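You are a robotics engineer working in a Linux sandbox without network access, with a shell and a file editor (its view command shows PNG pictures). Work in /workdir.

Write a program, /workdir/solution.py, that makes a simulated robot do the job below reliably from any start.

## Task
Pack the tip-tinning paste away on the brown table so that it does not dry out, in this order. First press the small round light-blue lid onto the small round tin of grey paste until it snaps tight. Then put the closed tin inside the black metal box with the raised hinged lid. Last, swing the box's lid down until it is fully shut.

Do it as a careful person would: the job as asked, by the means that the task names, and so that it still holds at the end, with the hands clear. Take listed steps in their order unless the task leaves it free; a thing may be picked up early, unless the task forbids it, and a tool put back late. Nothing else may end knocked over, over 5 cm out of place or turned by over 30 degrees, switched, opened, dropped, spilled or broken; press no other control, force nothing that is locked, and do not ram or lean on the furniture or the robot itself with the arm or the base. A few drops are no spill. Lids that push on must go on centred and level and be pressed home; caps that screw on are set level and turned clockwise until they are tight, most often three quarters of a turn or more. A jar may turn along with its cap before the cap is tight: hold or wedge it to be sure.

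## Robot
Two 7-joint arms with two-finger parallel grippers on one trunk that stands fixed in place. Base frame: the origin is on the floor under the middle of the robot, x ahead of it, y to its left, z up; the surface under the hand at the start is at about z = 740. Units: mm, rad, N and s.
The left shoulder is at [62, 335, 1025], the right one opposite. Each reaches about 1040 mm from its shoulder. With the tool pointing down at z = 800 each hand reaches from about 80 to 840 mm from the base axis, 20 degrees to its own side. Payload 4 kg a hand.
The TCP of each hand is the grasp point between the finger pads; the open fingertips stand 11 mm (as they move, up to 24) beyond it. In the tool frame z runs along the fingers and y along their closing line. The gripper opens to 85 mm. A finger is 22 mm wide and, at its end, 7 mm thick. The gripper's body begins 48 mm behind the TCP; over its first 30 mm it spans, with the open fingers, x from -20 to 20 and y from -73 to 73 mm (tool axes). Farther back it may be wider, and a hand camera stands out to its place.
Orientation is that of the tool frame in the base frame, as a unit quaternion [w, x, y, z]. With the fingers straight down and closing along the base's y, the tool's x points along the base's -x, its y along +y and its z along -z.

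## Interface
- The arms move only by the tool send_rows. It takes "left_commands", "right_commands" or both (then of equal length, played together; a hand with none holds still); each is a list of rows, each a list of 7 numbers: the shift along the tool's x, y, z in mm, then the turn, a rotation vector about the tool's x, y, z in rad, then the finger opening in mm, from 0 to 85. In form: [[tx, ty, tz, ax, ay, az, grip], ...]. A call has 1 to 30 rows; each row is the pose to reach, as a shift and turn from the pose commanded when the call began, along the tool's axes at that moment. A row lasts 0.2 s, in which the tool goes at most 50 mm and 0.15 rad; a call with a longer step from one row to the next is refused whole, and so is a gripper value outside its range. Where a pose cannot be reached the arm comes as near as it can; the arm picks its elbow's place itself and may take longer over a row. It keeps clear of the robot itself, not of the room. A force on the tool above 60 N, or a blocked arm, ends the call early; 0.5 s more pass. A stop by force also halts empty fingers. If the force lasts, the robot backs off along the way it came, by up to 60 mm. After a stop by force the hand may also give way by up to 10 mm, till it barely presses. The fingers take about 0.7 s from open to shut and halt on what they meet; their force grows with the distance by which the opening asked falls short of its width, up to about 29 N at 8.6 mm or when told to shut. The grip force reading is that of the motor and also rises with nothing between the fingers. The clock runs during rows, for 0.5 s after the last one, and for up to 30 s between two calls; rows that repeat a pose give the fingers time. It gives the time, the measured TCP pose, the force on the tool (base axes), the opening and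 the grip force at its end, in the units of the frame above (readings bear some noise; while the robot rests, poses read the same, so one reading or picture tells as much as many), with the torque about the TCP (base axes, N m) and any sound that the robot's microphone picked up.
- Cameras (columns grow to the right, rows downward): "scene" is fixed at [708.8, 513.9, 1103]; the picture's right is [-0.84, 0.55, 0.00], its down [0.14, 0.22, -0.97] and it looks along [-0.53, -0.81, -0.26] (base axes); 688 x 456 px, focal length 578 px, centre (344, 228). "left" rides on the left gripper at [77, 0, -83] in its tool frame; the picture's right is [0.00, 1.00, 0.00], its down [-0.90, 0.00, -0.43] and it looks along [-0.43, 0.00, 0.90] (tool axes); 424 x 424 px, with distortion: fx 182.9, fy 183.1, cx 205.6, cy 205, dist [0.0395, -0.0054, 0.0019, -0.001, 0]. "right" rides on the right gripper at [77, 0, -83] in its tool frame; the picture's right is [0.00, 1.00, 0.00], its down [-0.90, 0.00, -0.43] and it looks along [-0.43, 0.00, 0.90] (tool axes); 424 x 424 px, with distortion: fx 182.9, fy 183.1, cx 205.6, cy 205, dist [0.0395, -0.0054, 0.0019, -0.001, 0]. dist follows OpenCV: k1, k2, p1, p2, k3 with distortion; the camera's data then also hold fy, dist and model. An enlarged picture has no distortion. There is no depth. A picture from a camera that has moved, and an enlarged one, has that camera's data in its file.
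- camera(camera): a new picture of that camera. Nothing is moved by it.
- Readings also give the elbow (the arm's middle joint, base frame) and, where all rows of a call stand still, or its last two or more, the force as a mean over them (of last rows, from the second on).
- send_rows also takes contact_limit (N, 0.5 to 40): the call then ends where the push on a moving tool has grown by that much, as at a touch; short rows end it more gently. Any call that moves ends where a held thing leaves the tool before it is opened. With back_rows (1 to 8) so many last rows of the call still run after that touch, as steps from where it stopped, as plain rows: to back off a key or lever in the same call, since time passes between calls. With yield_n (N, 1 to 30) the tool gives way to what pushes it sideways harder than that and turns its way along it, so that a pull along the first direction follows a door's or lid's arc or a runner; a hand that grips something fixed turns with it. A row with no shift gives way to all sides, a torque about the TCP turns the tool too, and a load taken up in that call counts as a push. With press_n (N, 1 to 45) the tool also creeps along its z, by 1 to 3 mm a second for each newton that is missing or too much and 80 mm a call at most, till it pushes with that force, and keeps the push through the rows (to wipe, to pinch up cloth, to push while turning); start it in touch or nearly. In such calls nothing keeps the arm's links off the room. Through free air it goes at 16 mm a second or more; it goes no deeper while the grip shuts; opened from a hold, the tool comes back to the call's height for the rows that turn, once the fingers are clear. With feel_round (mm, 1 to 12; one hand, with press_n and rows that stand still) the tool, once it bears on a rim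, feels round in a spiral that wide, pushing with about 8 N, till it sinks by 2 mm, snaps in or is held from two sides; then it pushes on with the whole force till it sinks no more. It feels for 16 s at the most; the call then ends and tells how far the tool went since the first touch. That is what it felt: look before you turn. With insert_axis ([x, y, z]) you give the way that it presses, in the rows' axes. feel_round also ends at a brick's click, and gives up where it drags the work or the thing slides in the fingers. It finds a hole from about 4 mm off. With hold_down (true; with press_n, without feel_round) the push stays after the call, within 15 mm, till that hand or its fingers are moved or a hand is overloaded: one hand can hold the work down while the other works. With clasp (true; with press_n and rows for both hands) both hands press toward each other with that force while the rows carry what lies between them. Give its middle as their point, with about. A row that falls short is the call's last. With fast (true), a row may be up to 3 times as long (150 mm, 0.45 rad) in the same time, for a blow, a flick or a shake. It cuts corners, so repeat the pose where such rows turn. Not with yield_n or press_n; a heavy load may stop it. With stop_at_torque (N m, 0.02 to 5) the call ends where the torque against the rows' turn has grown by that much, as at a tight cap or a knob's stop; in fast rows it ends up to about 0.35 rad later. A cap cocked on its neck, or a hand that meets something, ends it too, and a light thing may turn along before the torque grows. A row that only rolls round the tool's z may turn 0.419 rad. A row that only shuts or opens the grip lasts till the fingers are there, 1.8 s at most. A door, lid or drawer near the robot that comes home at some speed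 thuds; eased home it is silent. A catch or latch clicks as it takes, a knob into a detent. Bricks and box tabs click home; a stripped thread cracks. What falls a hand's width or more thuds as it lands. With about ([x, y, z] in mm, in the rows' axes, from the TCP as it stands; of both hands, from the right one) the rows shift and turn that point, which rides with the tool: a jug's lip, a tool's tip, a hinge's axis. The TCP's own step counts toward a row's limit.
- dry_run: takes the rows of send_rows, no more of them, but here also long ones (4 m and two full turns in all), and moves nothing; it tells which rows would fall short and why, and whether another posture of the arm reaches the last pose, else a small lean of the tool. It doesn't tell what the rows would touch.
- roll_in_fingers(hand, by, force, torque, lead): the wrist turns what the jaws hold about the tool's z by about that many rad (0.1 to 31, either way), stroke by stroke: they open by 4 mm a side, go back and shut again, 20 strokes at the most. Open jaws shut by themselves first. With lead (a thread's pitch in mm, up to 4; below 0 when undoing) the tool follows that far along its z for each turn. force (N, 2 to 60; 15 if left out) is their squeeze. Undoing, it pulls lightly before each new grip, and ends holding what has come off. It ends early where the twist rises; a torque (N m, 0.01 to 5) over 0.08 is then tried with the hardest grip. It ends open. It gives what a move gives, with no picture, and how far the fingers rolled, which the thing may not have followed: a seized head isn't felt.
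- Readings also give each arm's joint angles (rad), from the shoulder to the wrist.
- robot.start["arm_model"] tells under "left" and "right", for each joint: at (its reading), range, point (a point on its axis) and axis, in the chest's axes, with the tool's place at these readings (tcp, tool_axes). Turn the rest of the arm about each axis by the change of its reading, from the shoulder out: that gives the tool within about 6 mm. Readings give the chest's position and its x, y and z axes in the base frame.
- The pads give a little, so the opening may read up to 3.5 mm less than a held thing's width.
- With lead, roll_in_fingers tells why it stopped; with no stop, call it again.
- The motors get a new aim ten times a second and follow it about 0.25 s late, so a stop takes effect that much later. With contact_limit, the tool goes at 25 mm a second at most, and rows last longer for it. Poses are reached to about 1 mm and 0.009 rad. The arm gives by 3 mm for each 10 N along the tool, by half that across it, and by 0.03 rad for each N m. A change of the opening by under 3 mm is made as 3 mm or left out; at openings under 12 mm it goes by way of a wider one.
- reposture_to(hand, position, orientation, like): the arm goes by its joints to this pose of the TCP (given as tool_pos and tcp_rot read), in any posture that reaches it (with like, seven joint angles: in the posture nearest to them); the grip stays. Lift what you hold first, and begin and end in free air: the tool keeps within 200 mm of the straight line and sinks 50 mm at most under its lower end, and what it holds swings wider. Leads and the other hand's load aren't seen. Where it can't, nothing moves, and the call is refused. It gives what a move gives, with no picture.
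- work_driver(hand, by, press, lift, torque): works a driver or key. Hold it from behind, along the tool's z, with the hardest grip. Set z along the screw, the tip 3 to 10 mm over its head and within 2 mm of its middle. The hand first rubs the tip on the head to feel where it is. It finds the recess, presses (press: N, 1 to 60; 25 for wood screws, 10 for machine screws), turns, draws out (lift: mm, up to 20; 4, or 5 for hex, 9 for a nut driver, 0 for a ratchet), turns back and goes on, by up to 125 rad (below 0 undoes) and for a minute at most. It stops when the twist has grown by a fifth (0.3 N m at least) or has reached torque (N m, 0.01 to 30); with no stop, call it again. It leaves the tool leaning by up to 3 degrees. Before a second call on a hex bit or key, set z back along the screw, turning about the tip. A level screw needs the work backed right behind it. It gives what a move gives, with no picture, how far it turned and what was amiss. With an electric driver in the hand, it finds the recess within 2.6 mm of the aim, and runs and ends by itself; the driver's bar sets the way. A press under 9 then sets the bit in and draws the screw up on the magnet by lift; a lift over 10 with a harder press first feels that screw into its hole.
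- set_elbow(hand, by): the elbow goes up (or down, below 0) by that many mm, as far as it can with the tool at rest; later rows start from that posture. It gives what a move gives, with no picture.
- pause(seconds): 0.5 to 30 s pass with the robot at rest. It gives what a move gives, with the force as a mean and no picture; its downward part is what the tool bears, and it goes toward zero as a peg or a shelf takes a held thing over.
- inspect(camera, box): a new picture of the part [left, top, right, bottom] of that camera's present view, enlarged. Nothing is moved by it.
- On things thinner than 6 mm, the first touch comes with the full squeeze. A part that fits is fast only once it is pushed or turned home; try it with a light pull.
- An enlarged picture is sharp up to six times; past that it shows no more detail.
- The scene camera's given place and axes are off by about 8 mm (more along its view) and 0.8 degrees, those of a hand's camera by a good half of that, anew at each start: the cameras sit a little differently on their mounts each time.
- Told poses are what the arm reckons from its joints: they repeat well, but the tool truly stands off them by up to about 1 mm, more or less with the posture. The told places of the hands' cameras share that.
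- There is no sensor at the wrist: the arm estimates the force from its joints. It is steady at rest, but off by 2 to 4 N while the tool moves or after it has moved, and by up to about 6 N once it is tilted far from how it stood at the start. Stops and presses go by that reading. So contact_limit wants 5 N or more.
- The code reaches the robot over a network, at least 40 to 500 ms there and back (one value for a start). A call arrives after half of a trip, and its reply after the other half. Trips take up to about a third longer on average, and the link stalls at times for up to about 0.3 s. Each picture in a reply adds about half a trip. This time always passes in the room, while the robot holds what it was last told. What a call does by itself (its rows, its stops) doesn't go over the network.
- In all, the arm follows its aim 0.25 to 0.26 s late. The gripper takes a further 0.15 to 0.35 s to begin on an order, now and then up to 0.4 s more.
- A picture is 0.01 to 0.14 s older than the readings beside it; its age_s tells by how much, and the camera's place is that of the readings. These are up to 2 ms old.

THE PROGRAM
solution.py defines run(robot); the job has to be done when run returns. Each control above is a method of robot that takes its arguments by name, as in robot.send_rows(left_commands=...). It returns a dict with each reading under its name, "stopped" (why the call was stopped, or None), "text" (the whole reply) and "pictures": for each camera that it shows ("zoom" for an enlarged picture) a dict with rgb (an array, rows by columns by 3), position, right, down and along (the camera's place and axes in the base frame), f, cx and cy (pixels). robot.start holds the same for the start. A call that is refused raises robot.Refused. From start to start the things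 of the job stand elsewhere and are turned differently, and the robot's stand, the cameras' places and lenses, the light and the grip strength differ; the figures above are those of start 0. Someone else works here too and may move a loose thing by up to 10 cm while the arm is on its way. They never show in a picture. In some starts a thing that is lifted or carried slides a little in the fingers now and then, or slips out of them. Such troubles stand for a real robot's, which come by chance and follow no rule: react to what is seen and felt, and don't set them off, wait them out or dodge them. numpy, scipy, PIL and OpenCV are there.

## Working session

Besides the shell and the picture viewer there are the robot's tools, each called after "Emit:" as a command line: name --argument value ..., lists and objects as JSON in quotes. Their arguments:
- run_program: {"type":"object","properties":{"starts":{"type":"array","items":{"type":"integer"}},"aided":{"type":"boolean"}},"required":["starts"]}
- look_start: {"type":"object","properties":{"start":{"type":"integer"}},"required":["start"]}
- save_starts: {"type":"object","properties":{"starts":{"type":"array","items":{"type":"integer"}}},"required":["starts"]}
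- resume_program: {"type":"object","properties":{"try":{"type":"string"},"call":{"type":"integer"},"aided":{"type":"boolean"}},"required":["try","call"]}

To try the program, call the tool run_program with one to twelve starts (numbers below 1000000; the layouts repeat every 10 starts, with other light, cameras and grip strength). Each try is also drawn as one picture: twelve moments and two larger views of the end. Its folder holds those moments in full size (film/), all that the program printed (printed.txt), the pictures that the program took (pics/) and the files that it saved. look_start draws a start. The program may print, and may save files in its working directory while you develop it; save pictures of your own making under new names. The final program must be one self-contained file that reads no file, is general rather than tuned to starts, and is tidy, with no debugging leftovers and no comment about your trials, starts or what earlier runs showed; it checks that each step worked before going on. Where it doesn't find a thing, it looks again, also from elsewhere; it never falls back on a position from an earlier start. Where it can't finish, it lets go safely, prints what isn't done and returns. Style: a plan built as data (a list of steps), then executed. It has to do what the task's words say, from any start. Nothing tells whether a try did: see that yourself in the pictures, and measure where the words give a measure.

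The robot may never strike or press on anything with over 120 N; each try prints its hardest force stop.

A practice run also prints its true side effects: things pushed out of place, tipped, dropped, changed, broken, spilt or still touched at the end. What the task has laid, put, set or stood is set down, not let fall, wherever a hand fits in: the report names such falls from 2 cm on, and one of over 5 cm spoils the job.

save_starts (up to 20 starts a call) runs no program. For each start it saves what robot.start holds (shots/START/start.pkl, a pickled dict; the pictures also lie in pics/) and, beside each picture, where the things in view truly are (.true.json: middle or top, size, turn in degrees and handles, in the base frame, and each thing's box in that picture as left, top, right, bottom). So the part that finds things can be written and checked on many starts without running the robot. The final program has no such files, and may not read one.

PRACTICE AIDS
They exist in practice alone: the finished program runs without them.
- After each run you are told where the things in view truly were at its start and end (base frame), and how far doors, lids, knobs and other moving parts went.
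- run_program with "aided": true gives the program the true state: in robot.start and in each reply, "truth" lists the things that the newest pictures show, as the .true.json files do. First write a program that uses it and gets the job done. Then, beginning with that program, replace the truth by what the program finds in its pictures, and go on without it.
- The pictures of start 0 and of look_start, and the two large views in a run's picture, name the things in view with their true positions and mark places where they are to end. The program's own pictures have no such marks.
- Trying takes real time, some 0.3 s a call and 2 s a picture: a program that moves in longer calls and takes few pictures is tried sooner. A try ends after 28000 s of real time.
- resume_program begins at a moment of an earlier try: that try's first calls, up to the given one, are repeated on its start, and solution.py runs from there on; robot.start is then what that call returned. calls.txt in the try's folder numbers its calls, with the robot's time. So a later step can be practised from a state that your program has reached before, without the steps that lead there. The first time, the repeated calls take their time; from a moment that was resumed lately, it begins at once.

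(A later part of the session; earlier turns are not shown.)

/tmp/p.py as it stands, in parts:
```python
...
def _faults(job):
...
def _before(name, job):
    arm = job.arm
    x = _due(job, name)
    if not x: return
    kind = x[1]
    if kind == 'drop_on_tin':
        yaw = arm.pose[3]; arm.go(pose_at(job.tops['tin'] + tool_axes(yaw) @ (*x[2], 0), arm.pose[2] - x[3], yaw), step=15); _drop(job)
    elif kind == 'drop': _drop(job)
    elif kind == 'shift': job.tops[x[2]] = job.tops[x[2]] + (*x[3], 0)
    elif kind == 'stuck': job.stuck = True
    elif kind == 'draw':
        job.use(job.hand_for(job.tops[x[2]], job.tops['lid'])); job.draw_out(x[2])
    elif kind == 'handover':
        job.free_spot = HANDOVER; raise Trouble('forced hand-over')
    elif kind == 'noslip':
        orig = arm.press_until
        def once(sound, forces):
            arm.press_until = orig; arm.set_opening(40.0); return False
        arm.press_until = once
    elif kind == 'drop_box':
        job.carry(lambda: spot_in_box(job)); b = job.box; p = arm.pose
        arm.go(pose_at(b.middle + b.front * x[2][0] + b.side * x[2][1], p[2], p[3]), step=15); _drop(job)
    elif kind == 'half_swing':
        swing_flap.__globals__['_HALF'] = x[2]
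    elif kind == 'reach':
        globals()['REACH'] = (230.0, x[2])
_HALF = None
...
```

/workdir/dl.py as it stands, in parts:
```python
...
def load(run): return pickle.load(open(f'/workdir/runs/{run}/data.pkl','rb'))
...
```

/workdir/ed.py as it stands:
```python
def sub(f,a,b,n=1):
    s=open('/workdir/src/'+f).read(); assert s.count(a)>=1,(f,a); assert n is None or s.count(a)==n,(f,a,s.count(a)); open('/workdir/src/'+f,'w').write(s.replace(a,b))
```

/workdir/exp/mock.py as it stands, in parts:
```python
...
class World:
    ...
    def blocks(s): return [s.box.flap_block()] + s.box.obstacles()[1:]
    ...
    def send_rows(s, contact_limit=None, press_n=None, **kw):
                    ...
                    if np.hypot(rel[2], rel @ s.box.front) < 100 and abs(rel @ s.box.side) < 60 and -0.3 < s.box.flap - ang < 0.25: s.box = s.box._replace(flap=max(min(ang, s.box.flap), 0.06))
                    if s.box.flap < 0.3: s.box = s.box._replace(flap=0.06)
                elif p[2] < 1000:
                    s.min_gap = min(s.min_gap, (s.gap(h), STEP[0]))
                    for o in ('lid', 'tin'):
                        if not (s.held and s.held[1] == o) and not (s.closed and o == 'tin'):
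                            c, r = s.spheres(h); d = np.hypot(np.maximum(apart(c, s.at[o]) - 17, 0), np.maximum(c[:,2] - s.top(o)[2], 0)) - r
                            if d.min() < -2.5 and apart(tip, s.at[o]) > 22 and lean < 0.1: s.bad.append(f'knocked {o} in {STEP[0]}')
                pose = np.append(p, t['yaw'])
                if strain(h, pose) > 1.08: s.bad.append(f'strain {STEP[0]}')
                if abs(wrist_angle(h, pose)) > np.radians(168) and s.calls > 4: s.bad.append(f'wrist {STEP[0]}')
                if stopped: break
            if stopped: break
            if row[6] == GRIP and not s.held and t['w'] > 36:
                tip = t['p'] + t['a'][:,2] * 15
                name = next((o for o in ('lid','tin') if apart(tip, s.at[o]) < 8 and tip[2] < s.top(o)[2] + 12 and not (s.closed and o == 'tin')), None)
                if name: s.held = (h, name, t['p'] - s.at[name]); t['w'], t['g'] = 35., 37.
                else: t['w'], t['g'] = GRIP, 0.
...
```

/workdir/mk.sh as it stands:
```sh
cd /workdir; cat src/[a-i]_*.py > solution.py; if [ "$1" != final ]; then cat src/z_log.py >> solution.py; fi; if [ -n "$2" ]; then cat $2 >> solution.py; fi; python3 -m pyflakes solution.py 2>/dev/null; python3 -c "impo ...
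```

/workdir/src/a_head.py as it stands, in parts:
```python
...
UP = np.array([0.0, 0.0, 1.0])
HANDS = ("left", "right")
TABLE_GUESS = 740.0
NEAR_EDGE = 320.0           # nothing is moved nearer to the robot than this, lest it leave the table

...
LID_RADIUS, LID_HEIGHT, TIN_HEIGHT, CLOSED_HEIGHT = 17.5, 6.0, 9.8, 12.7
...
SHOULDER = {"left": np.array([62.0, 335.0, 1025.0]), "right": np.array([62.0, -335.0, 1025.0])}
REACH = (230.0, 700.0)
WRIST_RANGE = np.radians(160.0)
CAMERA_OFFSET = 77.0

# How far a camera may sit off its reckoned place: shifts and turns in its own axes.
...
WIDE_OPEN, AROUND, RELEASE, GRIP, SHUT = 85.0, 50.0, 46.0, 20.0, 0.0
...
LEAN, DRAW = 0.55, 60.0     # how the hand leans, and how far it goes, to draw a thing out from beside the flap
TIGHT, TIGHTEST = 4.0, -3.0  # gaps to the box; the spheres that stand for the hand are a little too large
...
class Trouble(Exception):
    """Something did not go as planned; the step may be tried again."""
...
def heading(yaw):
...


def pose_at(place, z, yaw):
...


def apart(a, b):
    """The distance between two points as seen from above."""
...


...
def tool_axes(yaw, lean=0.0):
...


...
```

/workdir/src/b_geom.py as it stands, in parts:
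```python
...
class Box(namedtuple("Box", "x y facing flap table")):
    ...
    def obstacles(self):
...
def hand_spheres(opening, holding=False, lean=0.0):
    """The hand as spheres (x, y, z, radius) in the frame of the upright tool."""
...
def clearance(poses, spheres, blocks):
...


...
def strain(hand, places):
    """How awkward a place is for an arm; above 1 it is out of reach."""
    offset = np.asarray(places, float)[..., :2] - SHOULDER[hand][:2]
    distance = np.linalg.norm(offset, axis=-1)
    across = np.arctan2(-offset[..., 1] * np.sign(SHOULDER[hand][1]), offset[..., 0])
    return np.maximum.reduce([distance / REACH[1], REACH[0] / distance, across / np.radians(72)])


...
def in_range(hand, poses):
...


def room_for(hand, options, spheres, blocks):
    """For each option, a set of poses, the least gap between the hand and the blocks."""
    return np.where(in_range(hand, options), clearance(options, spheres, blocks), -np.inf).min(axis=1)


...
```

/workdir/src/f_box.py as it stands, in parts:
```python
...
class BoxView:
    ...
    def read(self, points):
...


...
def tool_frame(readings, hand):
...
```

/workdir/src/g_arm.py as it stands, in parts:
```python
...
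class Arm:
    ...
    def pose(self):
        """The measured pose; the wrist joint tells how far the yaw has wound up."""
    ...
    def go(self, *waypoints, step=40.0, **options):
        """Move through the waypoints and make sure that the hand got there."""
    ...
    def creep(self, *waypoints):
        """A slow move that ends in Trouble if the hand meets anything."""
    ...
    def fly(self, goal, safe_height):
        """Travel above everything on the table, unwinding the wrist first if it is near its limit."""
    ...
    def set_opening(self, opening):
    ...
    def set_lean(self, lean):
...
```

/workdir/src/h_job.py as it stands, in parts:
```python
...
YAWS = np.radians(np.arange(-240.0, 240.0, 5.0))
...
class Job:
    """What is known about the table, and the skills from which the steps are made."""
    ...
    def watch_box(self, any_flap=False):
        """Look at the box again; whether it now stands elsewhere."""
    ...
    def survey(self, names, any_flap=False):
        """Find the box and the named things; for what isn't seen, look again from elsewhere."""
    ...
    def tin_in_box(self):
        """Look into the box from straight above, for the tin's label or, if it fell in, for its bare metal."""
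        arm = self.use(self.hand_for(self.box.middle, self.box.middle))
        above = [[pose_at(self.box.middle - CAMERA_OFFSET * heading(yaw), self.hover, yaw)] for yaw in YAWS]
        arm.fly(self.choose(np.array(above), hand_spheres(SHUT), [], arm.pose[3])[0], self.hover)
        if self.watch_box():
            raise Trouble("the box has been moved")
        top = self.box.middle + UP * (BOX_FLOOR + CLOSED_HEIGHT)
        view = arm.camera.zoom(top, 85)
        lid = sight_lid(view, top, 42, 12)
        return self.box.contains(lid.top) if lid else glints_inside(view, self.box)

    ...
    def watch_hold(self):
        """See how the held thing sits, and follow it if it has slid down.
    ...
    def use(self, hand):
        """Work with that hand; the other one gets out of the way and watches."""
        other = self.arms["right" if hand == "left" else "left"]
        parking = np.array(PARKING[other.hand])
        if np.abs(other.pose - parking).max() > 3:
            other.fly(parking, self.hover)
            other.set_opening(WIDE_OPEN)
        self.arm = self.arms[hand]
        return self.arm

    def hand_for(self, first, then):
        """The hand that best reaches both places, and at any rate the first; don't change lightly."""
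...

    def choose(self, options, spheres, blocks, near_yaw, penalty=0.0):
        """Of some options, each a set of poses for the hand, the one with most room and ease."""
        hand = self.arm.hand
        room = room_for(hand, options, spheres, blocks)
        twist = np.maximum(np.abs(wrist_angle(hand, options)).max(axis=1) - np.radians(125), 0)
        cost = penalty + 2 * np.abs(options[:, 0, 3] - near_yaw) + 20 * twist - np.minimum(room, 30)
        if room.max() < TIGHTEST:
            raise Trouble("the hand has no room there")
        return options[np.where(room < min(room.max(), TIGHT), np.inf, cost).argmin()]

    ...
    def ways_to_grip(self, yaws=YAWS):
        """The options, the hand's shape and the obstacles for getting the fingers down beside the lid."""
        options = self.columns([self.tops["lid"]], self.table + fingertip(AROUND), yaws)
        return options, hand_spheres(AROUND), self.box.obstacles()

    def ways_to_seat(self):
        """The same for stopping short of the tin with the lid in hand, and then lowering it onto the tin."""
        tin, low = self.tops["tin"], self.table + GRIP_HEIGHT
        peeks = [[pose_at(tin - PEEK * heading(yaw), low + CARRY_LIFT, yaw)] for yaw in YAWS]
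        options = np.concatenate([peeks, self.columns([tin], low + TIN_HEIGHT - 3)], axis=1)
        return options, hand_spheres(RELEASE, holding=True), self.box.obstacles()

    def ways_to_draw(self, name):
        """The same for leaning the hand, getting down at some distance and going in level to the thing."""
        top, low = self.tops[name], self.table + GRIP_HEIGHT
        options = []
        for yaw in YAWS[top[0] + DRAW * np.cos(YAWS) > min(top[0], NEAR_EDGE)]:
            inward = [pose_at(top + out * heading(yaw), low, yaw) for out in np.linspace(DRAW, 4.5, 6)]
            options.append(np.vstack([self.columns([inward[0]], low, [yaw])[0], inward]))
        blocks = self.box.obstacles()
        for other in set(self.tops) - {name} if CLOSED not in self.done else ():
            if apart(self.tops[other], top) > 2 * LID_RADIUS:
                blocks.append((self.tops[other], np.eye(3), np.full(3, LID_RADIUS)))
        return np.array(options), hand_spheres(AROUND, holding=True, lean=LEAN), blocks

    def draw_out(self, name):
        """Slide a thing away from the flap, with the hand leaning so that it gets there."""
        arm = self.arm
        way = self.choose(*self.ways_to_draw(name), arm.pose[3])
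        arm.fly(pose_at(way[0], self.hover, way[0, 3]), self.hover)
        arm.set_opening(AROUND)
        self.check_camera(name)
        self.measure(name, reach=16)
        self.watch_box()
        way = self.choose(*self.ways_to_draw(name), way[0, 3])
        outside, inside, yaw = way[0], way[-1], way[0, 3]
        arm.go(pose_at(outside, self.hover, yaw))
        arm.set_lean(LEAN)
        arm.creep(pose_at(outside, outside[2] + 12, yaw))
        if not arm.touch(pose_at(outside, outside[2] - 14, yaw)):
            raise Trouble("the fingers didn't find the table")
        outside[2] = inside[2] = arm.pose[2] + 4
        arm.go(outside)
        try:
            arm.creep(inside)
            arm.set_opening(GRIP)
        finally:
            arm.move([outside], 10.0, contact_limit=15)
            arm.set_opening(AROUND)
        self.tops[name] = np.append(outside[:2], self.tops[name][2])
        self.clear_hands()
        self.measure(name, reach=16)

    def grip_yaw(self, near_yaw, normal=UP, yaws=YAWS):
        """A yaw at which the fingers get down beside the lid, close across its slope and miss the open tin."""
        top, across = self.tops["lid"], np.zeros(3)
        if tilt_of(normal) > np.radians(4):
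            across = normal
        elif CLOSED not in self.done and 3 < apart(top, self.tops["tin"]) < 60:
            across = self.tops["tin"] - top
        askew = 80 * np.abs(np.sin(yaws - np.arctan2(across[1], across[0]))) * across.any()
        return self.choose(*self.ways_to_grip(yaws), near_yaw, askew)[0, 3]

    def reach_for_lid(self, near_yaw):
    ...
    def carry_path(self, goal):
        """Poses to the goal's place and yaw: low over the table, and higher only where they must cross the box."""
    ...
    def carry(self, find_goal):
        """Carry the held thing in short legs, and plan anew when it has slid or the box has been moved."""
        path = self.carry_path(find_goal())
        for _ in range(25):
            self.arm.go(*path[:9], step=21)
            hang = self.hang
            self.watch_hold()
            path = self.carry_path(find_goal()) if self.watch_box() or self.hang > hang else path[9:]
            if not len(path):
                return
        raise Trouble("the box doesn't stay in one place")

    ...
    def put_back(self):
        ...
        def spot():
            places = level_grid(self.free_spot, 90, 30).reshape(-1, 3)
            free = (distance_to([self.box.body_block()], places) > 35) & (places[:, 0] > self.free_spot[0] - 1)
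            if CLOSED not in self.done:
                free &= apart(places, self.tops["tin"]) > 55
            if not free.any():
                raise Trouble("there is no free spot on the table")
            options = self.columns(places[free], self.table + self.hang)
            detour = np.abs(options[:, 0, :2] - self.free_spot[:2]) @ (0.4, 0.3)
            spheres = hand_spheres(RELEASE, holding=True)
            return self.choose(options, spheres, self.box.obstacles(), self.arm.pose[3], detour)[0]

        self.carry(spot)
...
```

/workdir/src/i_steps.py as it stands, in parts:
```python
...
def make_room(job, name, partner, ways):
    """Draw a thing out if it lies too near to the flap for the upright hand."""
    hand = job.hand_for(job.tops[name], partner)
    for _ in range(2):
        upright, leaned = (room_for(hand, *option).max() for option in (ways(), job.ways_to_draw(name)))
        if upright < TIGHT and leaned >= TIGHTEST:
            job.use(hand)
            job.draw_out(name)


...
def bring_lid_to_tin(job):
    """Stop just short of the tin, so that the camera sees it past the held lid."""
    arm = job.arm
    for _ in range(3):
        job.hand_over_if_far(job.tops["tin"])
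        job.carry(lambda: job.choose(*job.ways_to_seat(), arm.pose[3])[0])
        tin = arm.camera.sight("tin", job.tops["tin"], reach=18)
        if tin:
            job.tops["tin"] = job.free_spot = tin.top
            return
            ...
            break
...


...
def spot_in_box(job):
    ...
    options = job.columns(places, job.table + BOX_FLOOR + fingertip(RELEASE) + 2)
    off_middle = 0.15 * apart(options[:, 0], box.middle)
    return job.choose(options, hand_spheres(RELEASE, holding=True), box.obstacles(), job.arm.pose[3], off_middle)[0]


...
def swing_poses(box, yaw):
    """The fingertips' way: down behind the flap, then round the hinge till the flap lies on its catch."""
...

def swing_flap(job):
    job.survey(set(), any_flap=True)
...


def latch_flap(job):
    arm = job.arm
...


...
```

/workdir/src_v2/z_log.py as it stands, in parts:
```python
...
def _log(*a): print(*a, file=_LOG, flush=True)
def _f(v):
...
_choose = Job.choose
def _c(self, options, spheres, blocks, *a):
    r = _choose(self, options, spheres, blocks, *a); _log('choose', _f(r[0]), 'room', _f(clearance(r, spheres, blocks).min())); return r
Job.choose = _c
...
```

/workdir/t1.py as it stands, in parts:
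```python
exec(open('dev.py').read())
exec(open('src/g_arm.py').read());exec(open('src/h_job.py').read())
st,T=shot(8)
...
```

```bash
cd /workdir && python3 - <<'E'
import glob,re,numpy as np
n=0
for d in sorted(glob.glob('runs/0{0,1}*'.replace('{0,1}','[01]'))):
    try: L=open(d+'/log.txt').read().split('\n')
    except: continue
    n+=1; last=None; step=''; hp=[]
    for l in L:
        if l.startswith('=='): step=l[3:]
        m=re.search(r'p=\[([-\d.]+), ([-\d.]+), ([\d.]+)\]',l)
        if m: hp.append(tuple(round(float(v)) for v in m.groups()))
        m=re.search(r'locate_box.*Box\(([-\d.]+),([-\d.]+),([-\d.]+),',l)
        if m:
            b=np.array([float(v) for v in m.groups()])
            if last is not None and np.hypot(*(b-last)[:2])>22: print(d[5:],step,last,b,'hand since last look',hp[:1],hp[-3:])
            last=b; hp=hp[-1:]
print(n)
E
cat > /tmp/reach.py <<'E'
def run(robot):
    import re
    for hand in HANDS:
        p, a = tool_frame(robot.start, hand); sg = np.sign(SHOULDER[hand][1])
        job = Job(robot) if hand == 'left' else job
        arm = job.use(hand)
        for across in (-20, 20, 45, 70, 85):
            ang = -sg * np.radians(across)
            arm.fly(pose_at(SHOULDER[hand] + 480 * heading(ang), 1000, ang), 932)
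            for z in (762, 890, 932):
                for dyaw in (0, 1.6, -1.6):
                    for rs in (np.arange(640, 830, 10), np.arange(300, 90, -10)):
                        o, ax = arm.aim
                        turn = Rotation.from_matrix(ax.T @ tool_axes(ang + dyaw)).as_rotvec()
                        rows = [[*map(float, (pose_at(SHOULDER[hand] + r * heading(ang), z, 0)[:3] - o) @ ax), *map(float, turn), 50.0] for r in rs]
                        try: t = robot.dry_run(**{hand + '_commands': rows})['text']
                        except robot.Refused as e: t = 'REFUSED ' + str(e)
                        print(hand, across, z, dyaw, rs[0], t[:260].replace('\n', ' '), file=_LOG, flush=True)
E
sh mk.sh dev /tmp/reach.py
```

```text
008_start21 pick_up_lid [458.8 -26.5 139. ] [394.1   1.3 144.9] hand since last look [(479, 109, 933)] [(479, 109, 933), (480, 98, 931), (479, 98, 805)]
010_start23 pick_up_tin [515.5  24.3  98.1] [462.8  10.4 110.4] hand since last look [(413, 98, 932)] [(413, 98, 932), (413, 97, 932), (414, 97, 805)]
014_start113 pick_up_tin [514.2  23.9  98.2] [522.  -49.6  99.9] hand since last look [(414, 97, 932)] [(414, 97, 932), (414, 97, 932), (414, 97, 805)]
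51
1467 solution.py
```

Emit:
run_program --starts '[0]'

```text
start 0: the program ran to its end; ended at 55 s after 195 calls; force stops 0; side effects: none; picture: runs/015_start0/film.png
truly, at the start (base frame, mm): tip tinner tin middle [404.0, 49.0, 745.0], turned -148.0 degrees; stencil tin middle [481.0, -155.0, 761.0], turned -68.0 degrees; stencil tin lid middle [537.0, -132.0, 831.0], turned to 100.0 degrees (shut 0.0, open 110.0); tip tinner lid middle [480.0, 50.0, 743.0], turned -90.0 degrees; cotton swab middle [688.0, 179.0, 742.0], turned -138.0 degrees; cotton swab middle [726.0, 118.0, 742.0], turned -96.0 degrees; phone mainboard middle [635.0, -416.0, 746.0], turned -89.0 degrees; cross precision screwdriver middle [771.0, -10.0, 746.0], turned -6.0 degrees; flat precision screwdriver middle [756.0, -56.0, 746.0], turned 14.0 degrees; board tray middle [665.0, -415.0, 747.0], turned -88.0 degrees; cotton swab middle [762.0, 150.0, 742.0], turned -66.0 degrees
truly, at the end (base frame, mm): tip tinner tin middle [404.0, 49.0, 745.0], turned -148.0 degrees; stencil tin middle [481.0, -155.0, 761.0], turned -68.0 degrees; stencil tin lid middle [537.0, -132.0, 831.0], turned to 100.0 degrees (shut 0.0, open 110.0)
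truly, parts that move: stencil tin lid turns from 0 (shut) to 110 (open) degrees: 100 at the start, 100 to 100 on the way, 100 at the end; cleaner lid turns from 0 (shut) to 105 (open) degrees: -0 at the start, -0 to -0 on the way, -0 at the end; cleaner start button slides from 0 (shut) to 2 (open) mm: -0 at the start, -0 to -0 on the way, -0 at the end
```

```bash
cd /workdir && grep -v "^  " runs/015_start0/log.txt | head -8 | cut -c1-330; python3 - <<'E'
import re,collections
T=collections.OrderedDict()
for l in open('/workdir/runs/015_start0/log.txt'):
    if l[0]==' ': continue
    w=l.split(); k=(w[0],w[1],w[2]); m=re.search(r'[Rr]ows? (\d+)',' '.join(w[5:]))
    r0=int(w[4]); ok='every' in l.lower() or 'all ' in l.lower()[:60]
    lim=(r0+(int(m[1])-2)*(10 if r0>500 else -10)) if m else '-'
    T.setdefault(k,[]).append(lim)
for k,v in T.items(): print(k,'far',v[0::2],'near',v[1::2])
E
```

```text
left -20 762 0 640 left hand would fall short: row 11, 12, 13, 14, 15, 16, 17, 18, 19 (row 11: joint 4 at its end (1 is at the shoulder); short by 9.0 mm and 0.0 rad; no clear posture reaches the last pose from here; it does with the tool turned by [0.175, -0.489, 0.0] rad about
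left -20 762 0 300 left hand would fall short: row 8, 9, 10, 11, 12, 13, 14, 15, 16, 17, 18, 19, 20, 21 (row 8: joint 4 at its end (1 is at the shoulder); short by 5.0 mm and 0.0 rad; no clear posture reaches the last pose from here; it does with the tool turned by [-0.175, 0.48
left -20 762 1.6 640 left hand would fall short: row 11, 12, 13, 14, 15, 16, 17, 18, 19 (row 11: joint 4 at its end (1 is at the shoulder); short by 9.0 mm and 0.0 rad; no clear posture reaches the last pose from here; it does with the tool turned by [0.192, -0.489, 0.0] rad about
left -20 762 1.6 300 left hand would fall short: row 8, 9, 10, 11, 12, 13, 14, 15, 16, 17, 18, 19, 20, 21 (row 8: joint 4 at its end (1 is at the shoulder); short by 8.0 mm and 0.0 rad; no clear posture reaches the last pose from here; it does with the tool turned by [-0.192, 0.48
left -20 762 -1.6 640 left hand would fall short: row 11, 12, 13, 14, 15, 16, 17, 18, 19 (row 11: joint 4 at its end (1 is at the shoulder); short by 9.0 mm and 0.0 rad; no clear posture reaches the last pose from here; it does with the tool turned by [0.157, -0.489, 0.0] rad about
left -20 762 -1.6 300 left hand would fall short: row 8, 9, 10, 11, 12, 13, 14, 15, 16, 17, 18, 19, 20, 21 (row 8: joint 4 at its end (1 is at the shoulder); short by 5.0 mm and 0.0 rad; no clear posture reaches the last pose from here; it does with the tool turned by [-0.157, 0.48
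left -20 890 0 640 left hand would fall short: row 9, 10, 11, 12, 13, 14, 15, 16, 17, 18, 19 (row 9: joint 4 at its end (1 is at the shoulder); short by 8.0 mm and 0.0 rad; no clear posture reaches the last pose from here; it does with the tool turned by [0.175, -0.489, 0.0] rad
left -20 890 0 300 left hand would fall short: row 17, 18, 19, 20, 21 (row 17: joint 4 at its end (1 is at the shoulder); short by 12.0 mm and 0.0 rad; no clear posture reaches the last pose from here; it does with the tool turned by [-0.244, 0.105, 0.0] rad about the base axes)
('left', '-20', '762') far [730, 730, 730] near [240, 240, 240]
('left', '-20', '890') far [710, 710, 710] near [150, 150, 150]
('left', '-20', '932') far [700, 700, 700] near [110, 140, 120]
('left', '20', '762') far [730, 730, 730] near [240, 240, 240]
('left', '20', '890') far [710, 710, 710] near [170, 170, 170]
('left', '20', '932') far [700, 700, 700] near [110, 140, 130]
('left', '45', '762') far [740, 740, 740] near [240, 230, 240]
('left', '45', '890') far [720, 720, 720] near [170, 170, 170]
('left', '45', '932') far [700, 700, 700] near [110, 130, 130]
('left', '70', '762') far [730, 730, 730] near [230, 240, 240]
('left', '70', '890') far [710, 710, 710] near [170, 170, 170]
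('left', '70', '932') far [710, 710, 710] near [120, 130, 140]
('left', '85', '762') far [630, 630, 630] near [240, 250, 240]
('left', '85', '890') far [630, 630, 630] near [170, 170, 170]
('left', '85', '932') far [630, 630, 630] near [120, 130, 140]
('right', '-20', '762') far [730, 730, 730] near [230, 230, 240]
('right', '-20', '890') far [710, 710, 710] near [150, 150, 160]
('right', '-20', '932') far [700, 700, 700] near [120, 130, 130]
('right', '20', '762') far [730, 730, 730] near [240, 230, 240]
('right', '20', '890') far [710, 710, 710] near [160, 160, 160]
('right', '20', '932') far [700, 700, 700] near [120, 140, 130]
('right', '45', '762') far [740, 740, 740] near [240, 230, 240]
('right', '45', '890') far [720, 720, 720] near [160, 160, 160]
('right', '45', '932') far [700, 710, 700] near [130, 140, 140]
('right', '70', '762') far [630, 630, 630] near [240, 230, 240]
('right', '70', '890') far [630, 630, 630] near [160, 160, 160]
('right', '70', '932') far [630, 630, 630] near [130, 140, 140]
('right', '85', '762') far [630, 630, 630] near [240, 240, 240]
('right', '85', '890') far [630, 630, 630] near [160, 160, 160]
('right', '85', '932') far [630, 630, 630] near [130, 140, 140]
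```

```bash
cd /workdir && cp -r src src_v3 && python3 - <<'E'
from ed import sub
sub('a_head.py','''REACH = (230.0, 700.0)
WRIST_RANGE = np.radians(160.0)
CAMERA_OFFSET = 77.0
''','''FAR_REACH, NEAR_REACH = 700.0, {765.0: 235.0, 885.0: 175.0}     # from the shoulder; the near one by height
WRIST_RANGE, WRIST_TO_TCP = np.radians(160.0), 250.0
CAMERA_PLACE = np.array([77.0, 0.0, -83.0])
''')
sub('b_geom.py','''    offset = np.asarray(places, float)[..., :2] - SHOULDER[hand][:2]
    distance = np.linalg.norm(offset, axis=-1)
''','''    places = np.asarray(places, float)
    offset = places[..., :2] - SHOULDER[hand][:2]
    distance = np.linalg.norm(offset, axis=-1)
    nearest = np.interp(places[..., 2], *zip(*NEAR_REACH.items()))
''')
sub('b_geom.py','distance / REACH[1], REACH[0] / distance','distance / FAR_REACH, nearest / distance')
sub('h_job.py','self.box.middle - CAMERA_OFFSET * heading(yaw)','self.box.middle - tool_axes(yaw) @ CAMERA_PLACE')
sub('h_job.py','room < min(room.max(), TIGHT)','room < min(room.max() - 1, TIGHT)')
sub('h_job.py','''        """A yaw at which the fingers get down beside the lid, close across its slope and miss the open tin."""''','''        """A yaw at which the lid stays in view and the fingers close across its slope and miss the open tin."""''')
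sub('h_job.py','''        return self.choose(*self.ways_to_grip(yaws), near_yaw, askew)[0, 3]
''','''        options, spheres, blocks = self.ways_to_grip(yaws)
        sight_line = np.linspace((LID_RADIUS, 0, 0, 3), (*CAMERA_PLACE, 3), 16)
        hidden = 100 * (clearance(options, sight_line, blocks).min(axis=1) < 0)
        return self.choose(options, spheres, blocks, near_yaw, askew + hidden)[0, 3]
''')
sub('h_job.py','''        for _ in range(25):
            self.arm.go(*path[:9], step=21)
            hang = self.hang
            self.watch_hold()
            path = self.carry_path(find_goal()) if self.watch_box() or self.hang > hang else path[9:]
''','''        for _ in range(40):
            leg, hang = 9 if apart(path[:9], self.box.middle).min() > 150 else 4, self.hang
            self.arm.go(*path[:leg], step=21)
            self.watch_hold()
            path = self.carry_path(find_goal()) if self.watch_box() or self.hang > hang else path[leg:]
''')
s=open('src/i_steps.py').read()
a=s.index('def swing_flap(job):'); b=s.index('def latch_flap')
s=s[:a]+'''def reach_over_flap(job):
    """Bring the shut fingers above the start of their way; where that is too far off, the hand leans outward."""
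    arm = job.arm
    lean = -LEAN if strain(arm.hand, swing_poses(job.box, 0.0)).max() > 1 else 0.0
    wrist_shifts = [np.append(heading(yaw) * WRIST_TO_TCP * np.sin(lean), 0) for yaw in YAWS]
    options = np.array([swing_poses(job.box, yaw) + shift for yaw, shift in zip(YAWS, wrist_shifts)])
    askew = 20 * np.abs(np.sin(YAWS - job.box.facing))
    upright = job.choose(options, hand_spheres(SHUT), [], arm.pose[3], askew)[0]
    way = swing_poses(job.box, upright[3])
    arm.fly(pose_at(upright, job.hover, upright[3]), job.hover)
    if lean != arm.lean or lean:
        arm.set_lean(lean)
        arm.go(pose_at(way[0], job.hover, upright[3]))
    return way


def swing_flap(job):
    job.survey(set(), any_flap=True)
    way = swing_poses(job.box, 0.0)
    if strain(job.arm.hand, way).max() > 1:
        job.use(job.hand_for(way[-1], way[0]))
    arm = job.arm
    arm.set_opening(SHUT)
    for _ in range(4):
        way = reach_over_flap(job)
        if job.watch_box():
            continue
        arm.creep(way[0])
        if not job.watch_box():
            arm.go(*way[1:], step=10)
            arm.set_lean(0.0)
            return
    raise Trouble("the box doesn't stay in one place")


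'''+s[b:]
open('src/i_steps.py','w').write(s)
sub('i_steps.py','''    if lean != arm.lean or lean:
        arm.set_lean(lean)
        arm.go(pose_at(way[0], job.hover, upright[3]))
''','''    arm.set_lean(lean)
    arm.go(pose_at(way[0], job.hover, upright[3]))
''')
E
python3 - <<'E'
import pickle,numpy as np
st=pickle.load(open('/workdir/shots/0/start.pkl','rb')); m=st['arm_model']['left']
print(type(m), m.keys() if isinstance(m,dict) else len(m))
print(m)
E
```

```text
<class 'dict'> dict_keys(['at', 'range', 'point', 'axis', 'slides', 'tcp', 'tool_axes'])
{'at': [0.32446, 0.41486, -0.37315, 1.37794, 0.1501, 1.37567, 2.44468], 'range': [[-3.05433, 3.05433], [-2.19911, 2.19911], [-3.05433, 3.05433], [0.03491, 2.53073], [-3.05433, 3.05433], [-2.04204, 2.04204], [-3.05433, 3.05433]], 'point': [[60.0, 330.0, -128.4], [61.7, 335.1, 0.0], [144.1, 314.1, 192.5], [220.6, 282.1, 386.0], [373.4, 145.8, 346.7], [452.9, 78.8, 326.3], [452.9, 78.6, 158.8]], 'axis': [[0.0, 0.0, -1.0], [0.3188, 0.9478, 0.0], [0.3821, -0.1285, 0.9152], [0.6131, 0.7762, -0.147], [0.7519, -0.6304, -0.1929], [0.6425, 0.7663, -0.0003], [0.0006, -0.0008, -1.0]], 'slides': [False, False, False, False, False, False, False], 'tcp': [453.0, 78.4, 16.8], 'tool_axes': [[-1.0, 0.0009, -0.0006], [0.0009, 1.0, -0.0008], [0.0006, -0.0008, -1.0]]}
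```

```bash
cd /workdir && sed -i 's/WRIST_RANGE, WRIST_TO_TCP = np.radians(160.0), 250.0/WRIST_RANGE, WRIST_TO_TCP = np.radians(160.0), 310.0/' src/a_head.py && sed -i "s/pose = np.append(p, t\['yaw'\])/pose = np.append(p - a[:,2] * 310 - UP * 310, t['yaw'])/" exp/mock.py && time python3 exp/mock.py 0 800 0 40
```

```text
ok 800 of 800 clean 790
[('slip', 242), ('moved box', 215), ('set_tin_into_box: the right arm the held thing left the to', 91), ('draw lid', 75), ('moved lid', 66), ('set_tin_into_box: the left arm the held thing left the too', 61), ('bring_lid_to_tin: the left arm the held thing left the too', 61), ('moved tin', 49), ('bring_lid_to_tin: the right arm the held thing left the to', 43), ('set_tin_into_box: the other arm has to take over', 37), ('pick_up_tin: the lid is not where it was', 29), ('pick_up_lid: the lid is not where it was', 27), ('draw tin', 22), ("pick_up_lid: the lid doesn't show from three sides", 12), ('bring_lid_to_tin: the tin is not where it was', 11), ('set_tin_into_box: the hand has lost its hold', 3), ("pick_up_tin: the lid doesn't show from three sides", 3), ('pick_up_lid: the hand has no room there', 2), ('make_room_at_tin: the tin is not where it was', 2), ('set_tin_into_box: the hand has no room there', 2), ('bring_lid_to_tin: the hand has no room there', 1)]
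[('strain pick_up_lid', 7), ('strain make_room_at_tin', 2)]
7 True 6.1 set_tin_into_box ['strain pick_up_lid'] (421, 141, 174) {'lid': [530.0, 100.0], 'tin': [478.0, -78.0]} {'lid': (-112, 30), 'tin': (-78, 213)} [('draw lid', 1), ('moved lid', 1), ('pick_up_lid: the lid is not where it was', 1)]
31 True -16.1 set_tin_into_box [] (385, 100, 118) {'lid': [480.0, 150.0], 'tin': [472.0, -160.0]} {'lid': (0, -107), 'tin': (-271, 44)} [('moved box', 1)]
93 True 6.1 set_tin_into_box ['strain make_room_at_tin'] (542, -30, 111) {'lid': [530.0, 150.0], 'tin': [519.0, -152.0]} {'lid': (172, -53), 'tin': (-105, 65)} [('draw tin', 1)]
168 True 6.1 set_tin_into_box ['strain pick_up_lid'] (379, 88, 176) {'lid': [480.0, 50.0], 'tin': [456.0, -106.0]} {'lid': (-104, 32), 'tin': (-91, 189)} [('draw lid', 1), ('moved tin', 1), ('slip', 1), ('bring_lid_to_tin: the right arm the held thing left the to', 1)]
265 True 6.1 set_tin_into_box ['strain pick_up_lid'] (440, 83, 163) {'lid': [530.0, 50.0], 'tin': [550.0, -190.0]} {'lid': (-95, 5), 'tin': (-184, 228)} [('draw lid', 1), ('moved tin', 1), ('slip', 1), ('bring_lid_to_tin: the right arm the held thing left the to', 1)]
380 True 6.1 set_tin_into_box ['strain pick_up_lid'] (376, -5, 198) {'lid': [480.0, 50.0], 'tin': [476.0, -157.0]} {'lid': (-116, -20), 'tin': (-48, 175)} [('draw lid', 1), ('slip', 2), ('bring_lid_to_tin: the right arm the held thing left the to', 2)]
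463 True 6.1 set_tin_into_box ['strain make_room_at_tin'] (485, -143, 202) {'lid': [530.0, 150.0], 'tin': [553.0, -45.0]} {'lid': (-151, -255), 'tin': (-100, -65)} [('draw tin', 1), ('moved box', 1)]
635 True -0.4 pick_up_lid ['strain pick_up_lid'] (455, 85, 202) {'lid': [530.0, 150.0], 'tin': [444.0, -174.0]} {'lid': (-94, -33), 'tin': (105, 236)} [('draw lid', 2), ('slip', 2), ('pick_up_lid: the lid is not where it was', 1), ('set_tin_into_box: the right arm the held thing left the to', 1)]
659 True 6.1 set_tin_into_box ['strain pick_up_lid'] (424, -39, 171) {'lid': [530.0, 50.0], 'tin': [574.0, -157.0]} {'lid': (-91, -104), 'tin': (-166, 93)} [('draw lid', 1), ('moved tin', 1)]
766 True 6.1 set_tin_into_box ['strain pick_up_lid'] (459, -61, 203) {'lid': [530.0, 50.0], 'tin': [569.0, -269.0]} {'lid': (-109, -74), 'tin': (-19, 234)} [('draw lid', 1)]
real	4m34.785s
user	8m56.022s
sys	0m8.510s
```

```bash
cd /workdir && python3 - <<'E'
from ed import sub
sub('b_geom.py','''def room_for(hand, options, spheres, blocks):
    """For each option, a set of poses, the least gap between the hand and the blocks."""
    return np.where(in_range(hand, options), clearance(options, spheres, blocks), -np.inf).min(axis=1)
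''','''def as_upright(poses, lean):
    """The poses of an upright hand whose wrist is over the same place as that of the leaning hand."""
    yaw, zero = poses[..., 3], np.zeros(poses.shape[:-1])
    return poses + WRIST_TO_TCP * np.sin(lean) * np.stack([np.cos(yaw), np.sin(yaw), zero, zero], axis=-1)


# Options for a move, each a set of poses, with the hand's shape, the obstacles and the hand's lean.
Ways = namedtuple("Ways", "options spheres blocks lean", defaults=(hand_spheres(SHUT), (), 0.0))


def room_for(hand, ways):
    """For each option the least gap between the hand and the obstacles."""
    reached = in_range(hand, as_upright(ways.options, ways.lean))
    return np.where(reached, clearance(ways.options, ways.spheres, ways.blocks), -np.inf).min(axis=1)
''')
sub('h_job.py','''    def choose(self, options, spheres, blocks, near_yaw, penalty=0.0):
        """Of some options, each a set of poses for the hand, the one with most room and ease."""
        hand = self.arm.hand
        room = room_for(hand, options, spheres, blocks)
''','''    def choose(self, ways, near_yaw, penalty=0.0):
        """The poses of the option with most room and ease."""
        hand, options = self.arm.hand, ways.options
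        room = room_for(hand, ways)
''')
sub('h_job.py','self.choose(np.array(above), hand_spheres(SHUT), [], arm.pose[3])','self.choose(Ways(np.array(above)), arm.pose[3])')
sub('h_job.py','''"""The options, the hand's shape and the obstacles for getting the fingers down beside the lid."""''','''"""Ways to get the fingers down beside the lid."""''')
sub('h_job.py','return options, hand_spheres(AROUND), self.box.obstacles()','return Ways(options, hand_spheres(AROUND), self.box.obstacles())')
sub('h_job.py','"""The same for stopping short of the tin with the lid in hand, and then lowering it onto the tin."""','"""Ways to stop short of the tin with the lid in hand, and then to lower it onto the tin."""')
sub('h_job.py','return options, hand_spheres(RELEASE, holding=True), self.box.obstacles()','return Ways(options, hand_spheres(RELEASE, holding=True), self.box.obstacles())')
sub('h_job.py','"""The same for leaning the hand, getting down at some distance and going in level to the thing."""','"""Ways to get the leaning hand down at some distance from a thing, and to go in level to it."""')
sub('h_job.py','return np.array(options), hand_spheres(AROUND, holding=True, lean=LEAN), blocks','return Ways(np.array(options), hand_spheres(AROUND, holding=True, lean=LEAN), blocks, LEAN)')
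sub('h_job.py','self.choose(*self.ways_to_draw(name), ','self.choose(self.ways_to_draw(name), ',2)
sub('h_job.py','''        options, spheres, blocks = self.ways_to_grip(yaws)
        sight_line = np.linspace((LID_RADIUS, 0, 0, 3), (*CAMERA_PLACE, 3), 16)
        hidden = 100 * (clearance(options, sight_line, blocks).min(axis=1) < 0)
        return self.choose(options, spheres, blocks, near_yaw, askew + hidden)[0, 3]
''','''        ways, sight_line = self.ways_to_grip(yaws), np.linspace((LID_RADIUS, 0, 0, 3), (*CAMERA_PLACE, 3), 16)
        hidden = 100 * (clearance(ways.options, sight_line, ways.blocks).min(axis=1) < 0)
        return self.choose(ways, near_yaw, askew + hidden)[0, 3]
''')
sub('h_job.py','''            spheres = hand_spheres(RELEASE, holding=True)
            return self.choose(options, spheres, self.box.obstacles(), self.arm.pose[3], detour)[0]
''','''            ways = Ways(options, hand_spheres(RELEASE, holding=True), self.box.obstacles())
            return self.choose(ways, self.arm.pose[3], detour)[0]
''')
sub('i_steps.py','''    hand = job.hand_for(job.tops[name], partner)
    for _ in range(2):
        upright, leaned = (room_for(hand, *option).max() for option in (ways(), job.ways_to_draw(name)))
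        if upright < TIGHT and leaned >= TIGHTEST:
            job.use(hand)
            job.draw_out(name)
''','''    best = job.hand_for(job.tops[name], partner)
    for hand in (best, OTHER[best]) * 2:
        if room_for(best, ways()).max() < TIGHT and room_for(hand, job.ways_to_draw(name)).max() >= TIGHTEST:
            job.use(hand)
            job.draw_out(name)
''')
sub('a_head.py','HANDS = ("left", "right")\n','HANDS = ("left", "right")\nOTHER = {"left": "right", "right": "left"}\n')
sub('h_job.py','other = self.arms["right" if hand == "left" else "left"]','other = self.arms[OTHER[hand]]')
sub('i_steps.py','job.choose(*job.ways_to_seat(), arm.pose[3])','job.choose(job.ways_to_seat(), arm.pose[3])')
sub('i_steps.py','''    off_middle = 0.15 * apart(options[:, 0], box.middle)
    return job.choose(options, hand_spheres(RELEASE, holding=True), box.obstacles(), job.arm.pose[3], off_middle)[0]
''','''    ways = Ways(options, hand_spheres(RELEASE, holding=True), box.obstacles())
    return job.choose(ways, job.arm.pose[3], 0.15 * apart(options[:, 0], box.middle))[0]
''')
s=open('src/i_steps.py').read()
a=s.index('    wrist_shifts = '); b=s.index('def swing_flap')
s=s[:a]+'''    ways = Ways(np.array([swing_poses(job.box, yaw) for yaw in YAWS]), lean=lean)
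    way = job.choose(ways, arm.pose[3], 20 * np.abs(np.sin(YAWS - job.box.facing)))
    above = pose_at(way[0], job.hover, way[0, 3])
    arm.fly(as_upright(above, lean), job.hover)
    arm.set_lean(lean)
    arm.go(above)
    return way


'''+s[b:]
open('src/i_steps.py','w').write(s)
sub('z_log.py','''def _c(self, options, spheres, blocks, *a):
    r = _choose(self, options, spheres, blocks, *a); _log('choose', _f(r[0]), 'room', _f(clearance(r, spheres, blocks).min())); return r''','''def _c(self, ways, *a):
    r = _choose(self, ways, *a); _log('choose', _f(r[0]), 'lean', ways.lean, 'room', _f(clearance(r, ways.spheres, ways.blocks).min())); return r''')
E
sh mk.sh; sed -i 's/if strain(h, pose) > 1.08/if strain(h, pose) > 1.03/' exp/mock.py; time python3 exp/mock.py 0 800 0 40
```

```text
1475 solution.py
ok 800 of 800 clean 799
[('slip', 242), ('moved box', 215), ('set_tin_into_box: the right arm the held thing left the to', 90), ('draw lid', 75), ('moved lid', 67), ('set_tin_into_box: the left arm the held thing left the too', 61), ('bring_lid_to_tin: the left arm the held thing left the too', 61), ('moved tin', 48), ('bring_lid_to_tin: the right arm the held thing left the to', 43), ('set_tin_into_box: the other arm has to take over', 37), ('pick_up_tin: the lid is not where it was', 29), ('pick_up_lid: the lid is not where it was', 27), ('draw tin', 22), ("pick_up_lid: the lid doesn't show from three sides", 13), ('bring_lid_to_tin: the tin is not where it was', 12), ('set_tin_into_box: the hand has lost its hold', 3), ("pick_up_tin: the lid doesn't show from three sides", 3), ('pick_up_lid: the hand has no room there', 2), ('make_room_at_tin: the tin is not where it was', 2), ('set_tin_into_box: the hand has no room there', 2), ('bring_lid_to_tin: the hand has no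 room there', 1)]
[]
31 True -16.1 set_tin_into_box [] (385, 100, 118) {'lid': [480.0, 150.0], 'tin': [472.0, -160.0]} {'lid': (0, -107), 'tin': (-271, 44)} [('moved box', 1)]
real	4m22.788s
user	8m32.223s
sys	0m8.379s
```

```bash
cd /workdir && time python3 exp/mock.py 1000 2200 1 40
```

```text
ok 1199 of 1200 clean 1196
[('slip', 357), ('moved box', 310), ('bring_lid_to_tin: the left arm the held thing left the too', 128), ('set_tin_into_box: the right arm the held thing left the to', 117), ('moved lid', 103), ('set_tin_into_box: the left arm the held thing left the too', 97), ('draw lid', 82), ('moved tin', 59), ('draw tin', 57), ('bring_lid_to_tin: the right arm the held thing left the to', 54), ('pick_up_tin: the lid is not where it was', 53), ('set_tin_into_box: the other arm has to take over', 40), ('pick_up_lid: the lid is not where it was', 37), ("pick_up_lid: the lid doesn't show from three sides", 11), ('bring_lid_to_tin: the tin is not where it was', 9), ('bring_lid_to_tin: the hand has no room there', 8), ("pick_up_tin: the lid doesn't show from three sides", 4), ('set_tin_into_box: the hand has no room there', 3), ('make_room_at_tin: the tin is not where it was', 2), ('set_tin_into_box: the hand has lost its hold', 1), ('pick_up_tin: the hand has no room there', 1)]
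[]
1032 True -19.0 set_tin_into_box [] (423, 298, 77) {'lid': [480.0, 150.0], 'tin': [456.0, -0.0]} {'lid': (-131, -89), 'tin': (-283, -101)} [('moved box', 1)]
1656 True -13.6 bring_lid_to_tin [] (470, -126, -113) {'lid': [530.0, 100.0], 'tin': [530.0, 28.0]} {'lid': (-231, -33), 'tin': (-165, -5)} [('moved box', 1), ('bring_lid_to_tin: the hand has no room there', 1), ('draw tin', 1)]
1857 True -6.4 bring_lid_to_tin [] (437, -196, -125) {'lid': [430.0, 100.0], 'tin': [414.0, -36.0]} {'lid': (-239, -174), 'tin': (-118, -110)} [('moved box', 1)]
2128 False 31.0 pick_up_lid [] (616, 298, 63) {'lid': [530.0, 150.0], 'tin': [562.0, 203.0]} {'lid': (-171, 10), 'tin': (-109, 5)} [('bring_lid_to_tin: the hand has no room there', 20)]
real	6m50.026s
user	13m15.201s
sys	0m15.905s
```

```bash
cd /workdir && python3 - <<'E'
s=open('exp/faults.py').read()
s=s.replace("""        globals()['REACH'] = (230.0, x[2])""","""        w = swing_poses(job.box, 0.0); globals()['FAR_REACH'] = min(apart(w, SHOULDER[h]).max() for h in HANDS) - 30""")
s=s.replace("""    if not x: return
""","""    if not x: return
    if x[1] == 'reach+half': _faults(job).insert(0, (name, 'half_swing', x[2])); _before(name, job); x = (name, 'reach')
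""")
open('exp/faults.py','w').write(s)
E
cat > exp/t3.py <<'E'
_L=('swing_flap','reach')
_TABLE = {
 0: [('set_tin_into_box','drop_box',(36,0)),_L],
 1: [('set_tin_into_box','drop_box',(42,0)),_L],
 2: [('set_tin_into_box','drop_box',(46,0)),('swing_flap','half_swing',6)],
 3: [('snap_lid','noslip'),('swing_flap','half_swing',12)],
 4: [('snap_lid','noslip'),_L],
 5: [('set_tin_into_box','drop_box',(38,10))],
 6: [('swing_flap','reach+half',8)],
 7: [('set_tin_into_box','drop_box',(0,56)),('swing_flap','half_swing',9)],
 8: [_L],
 9: [('set_tin_into_box','drop_box',(0,50)),_L],
}
E
cat exp/t3.py exp/faults.py > /tmp/p.py; sh mk.sh dev /tmp/p.py
```

```text
1543 solution.py
```

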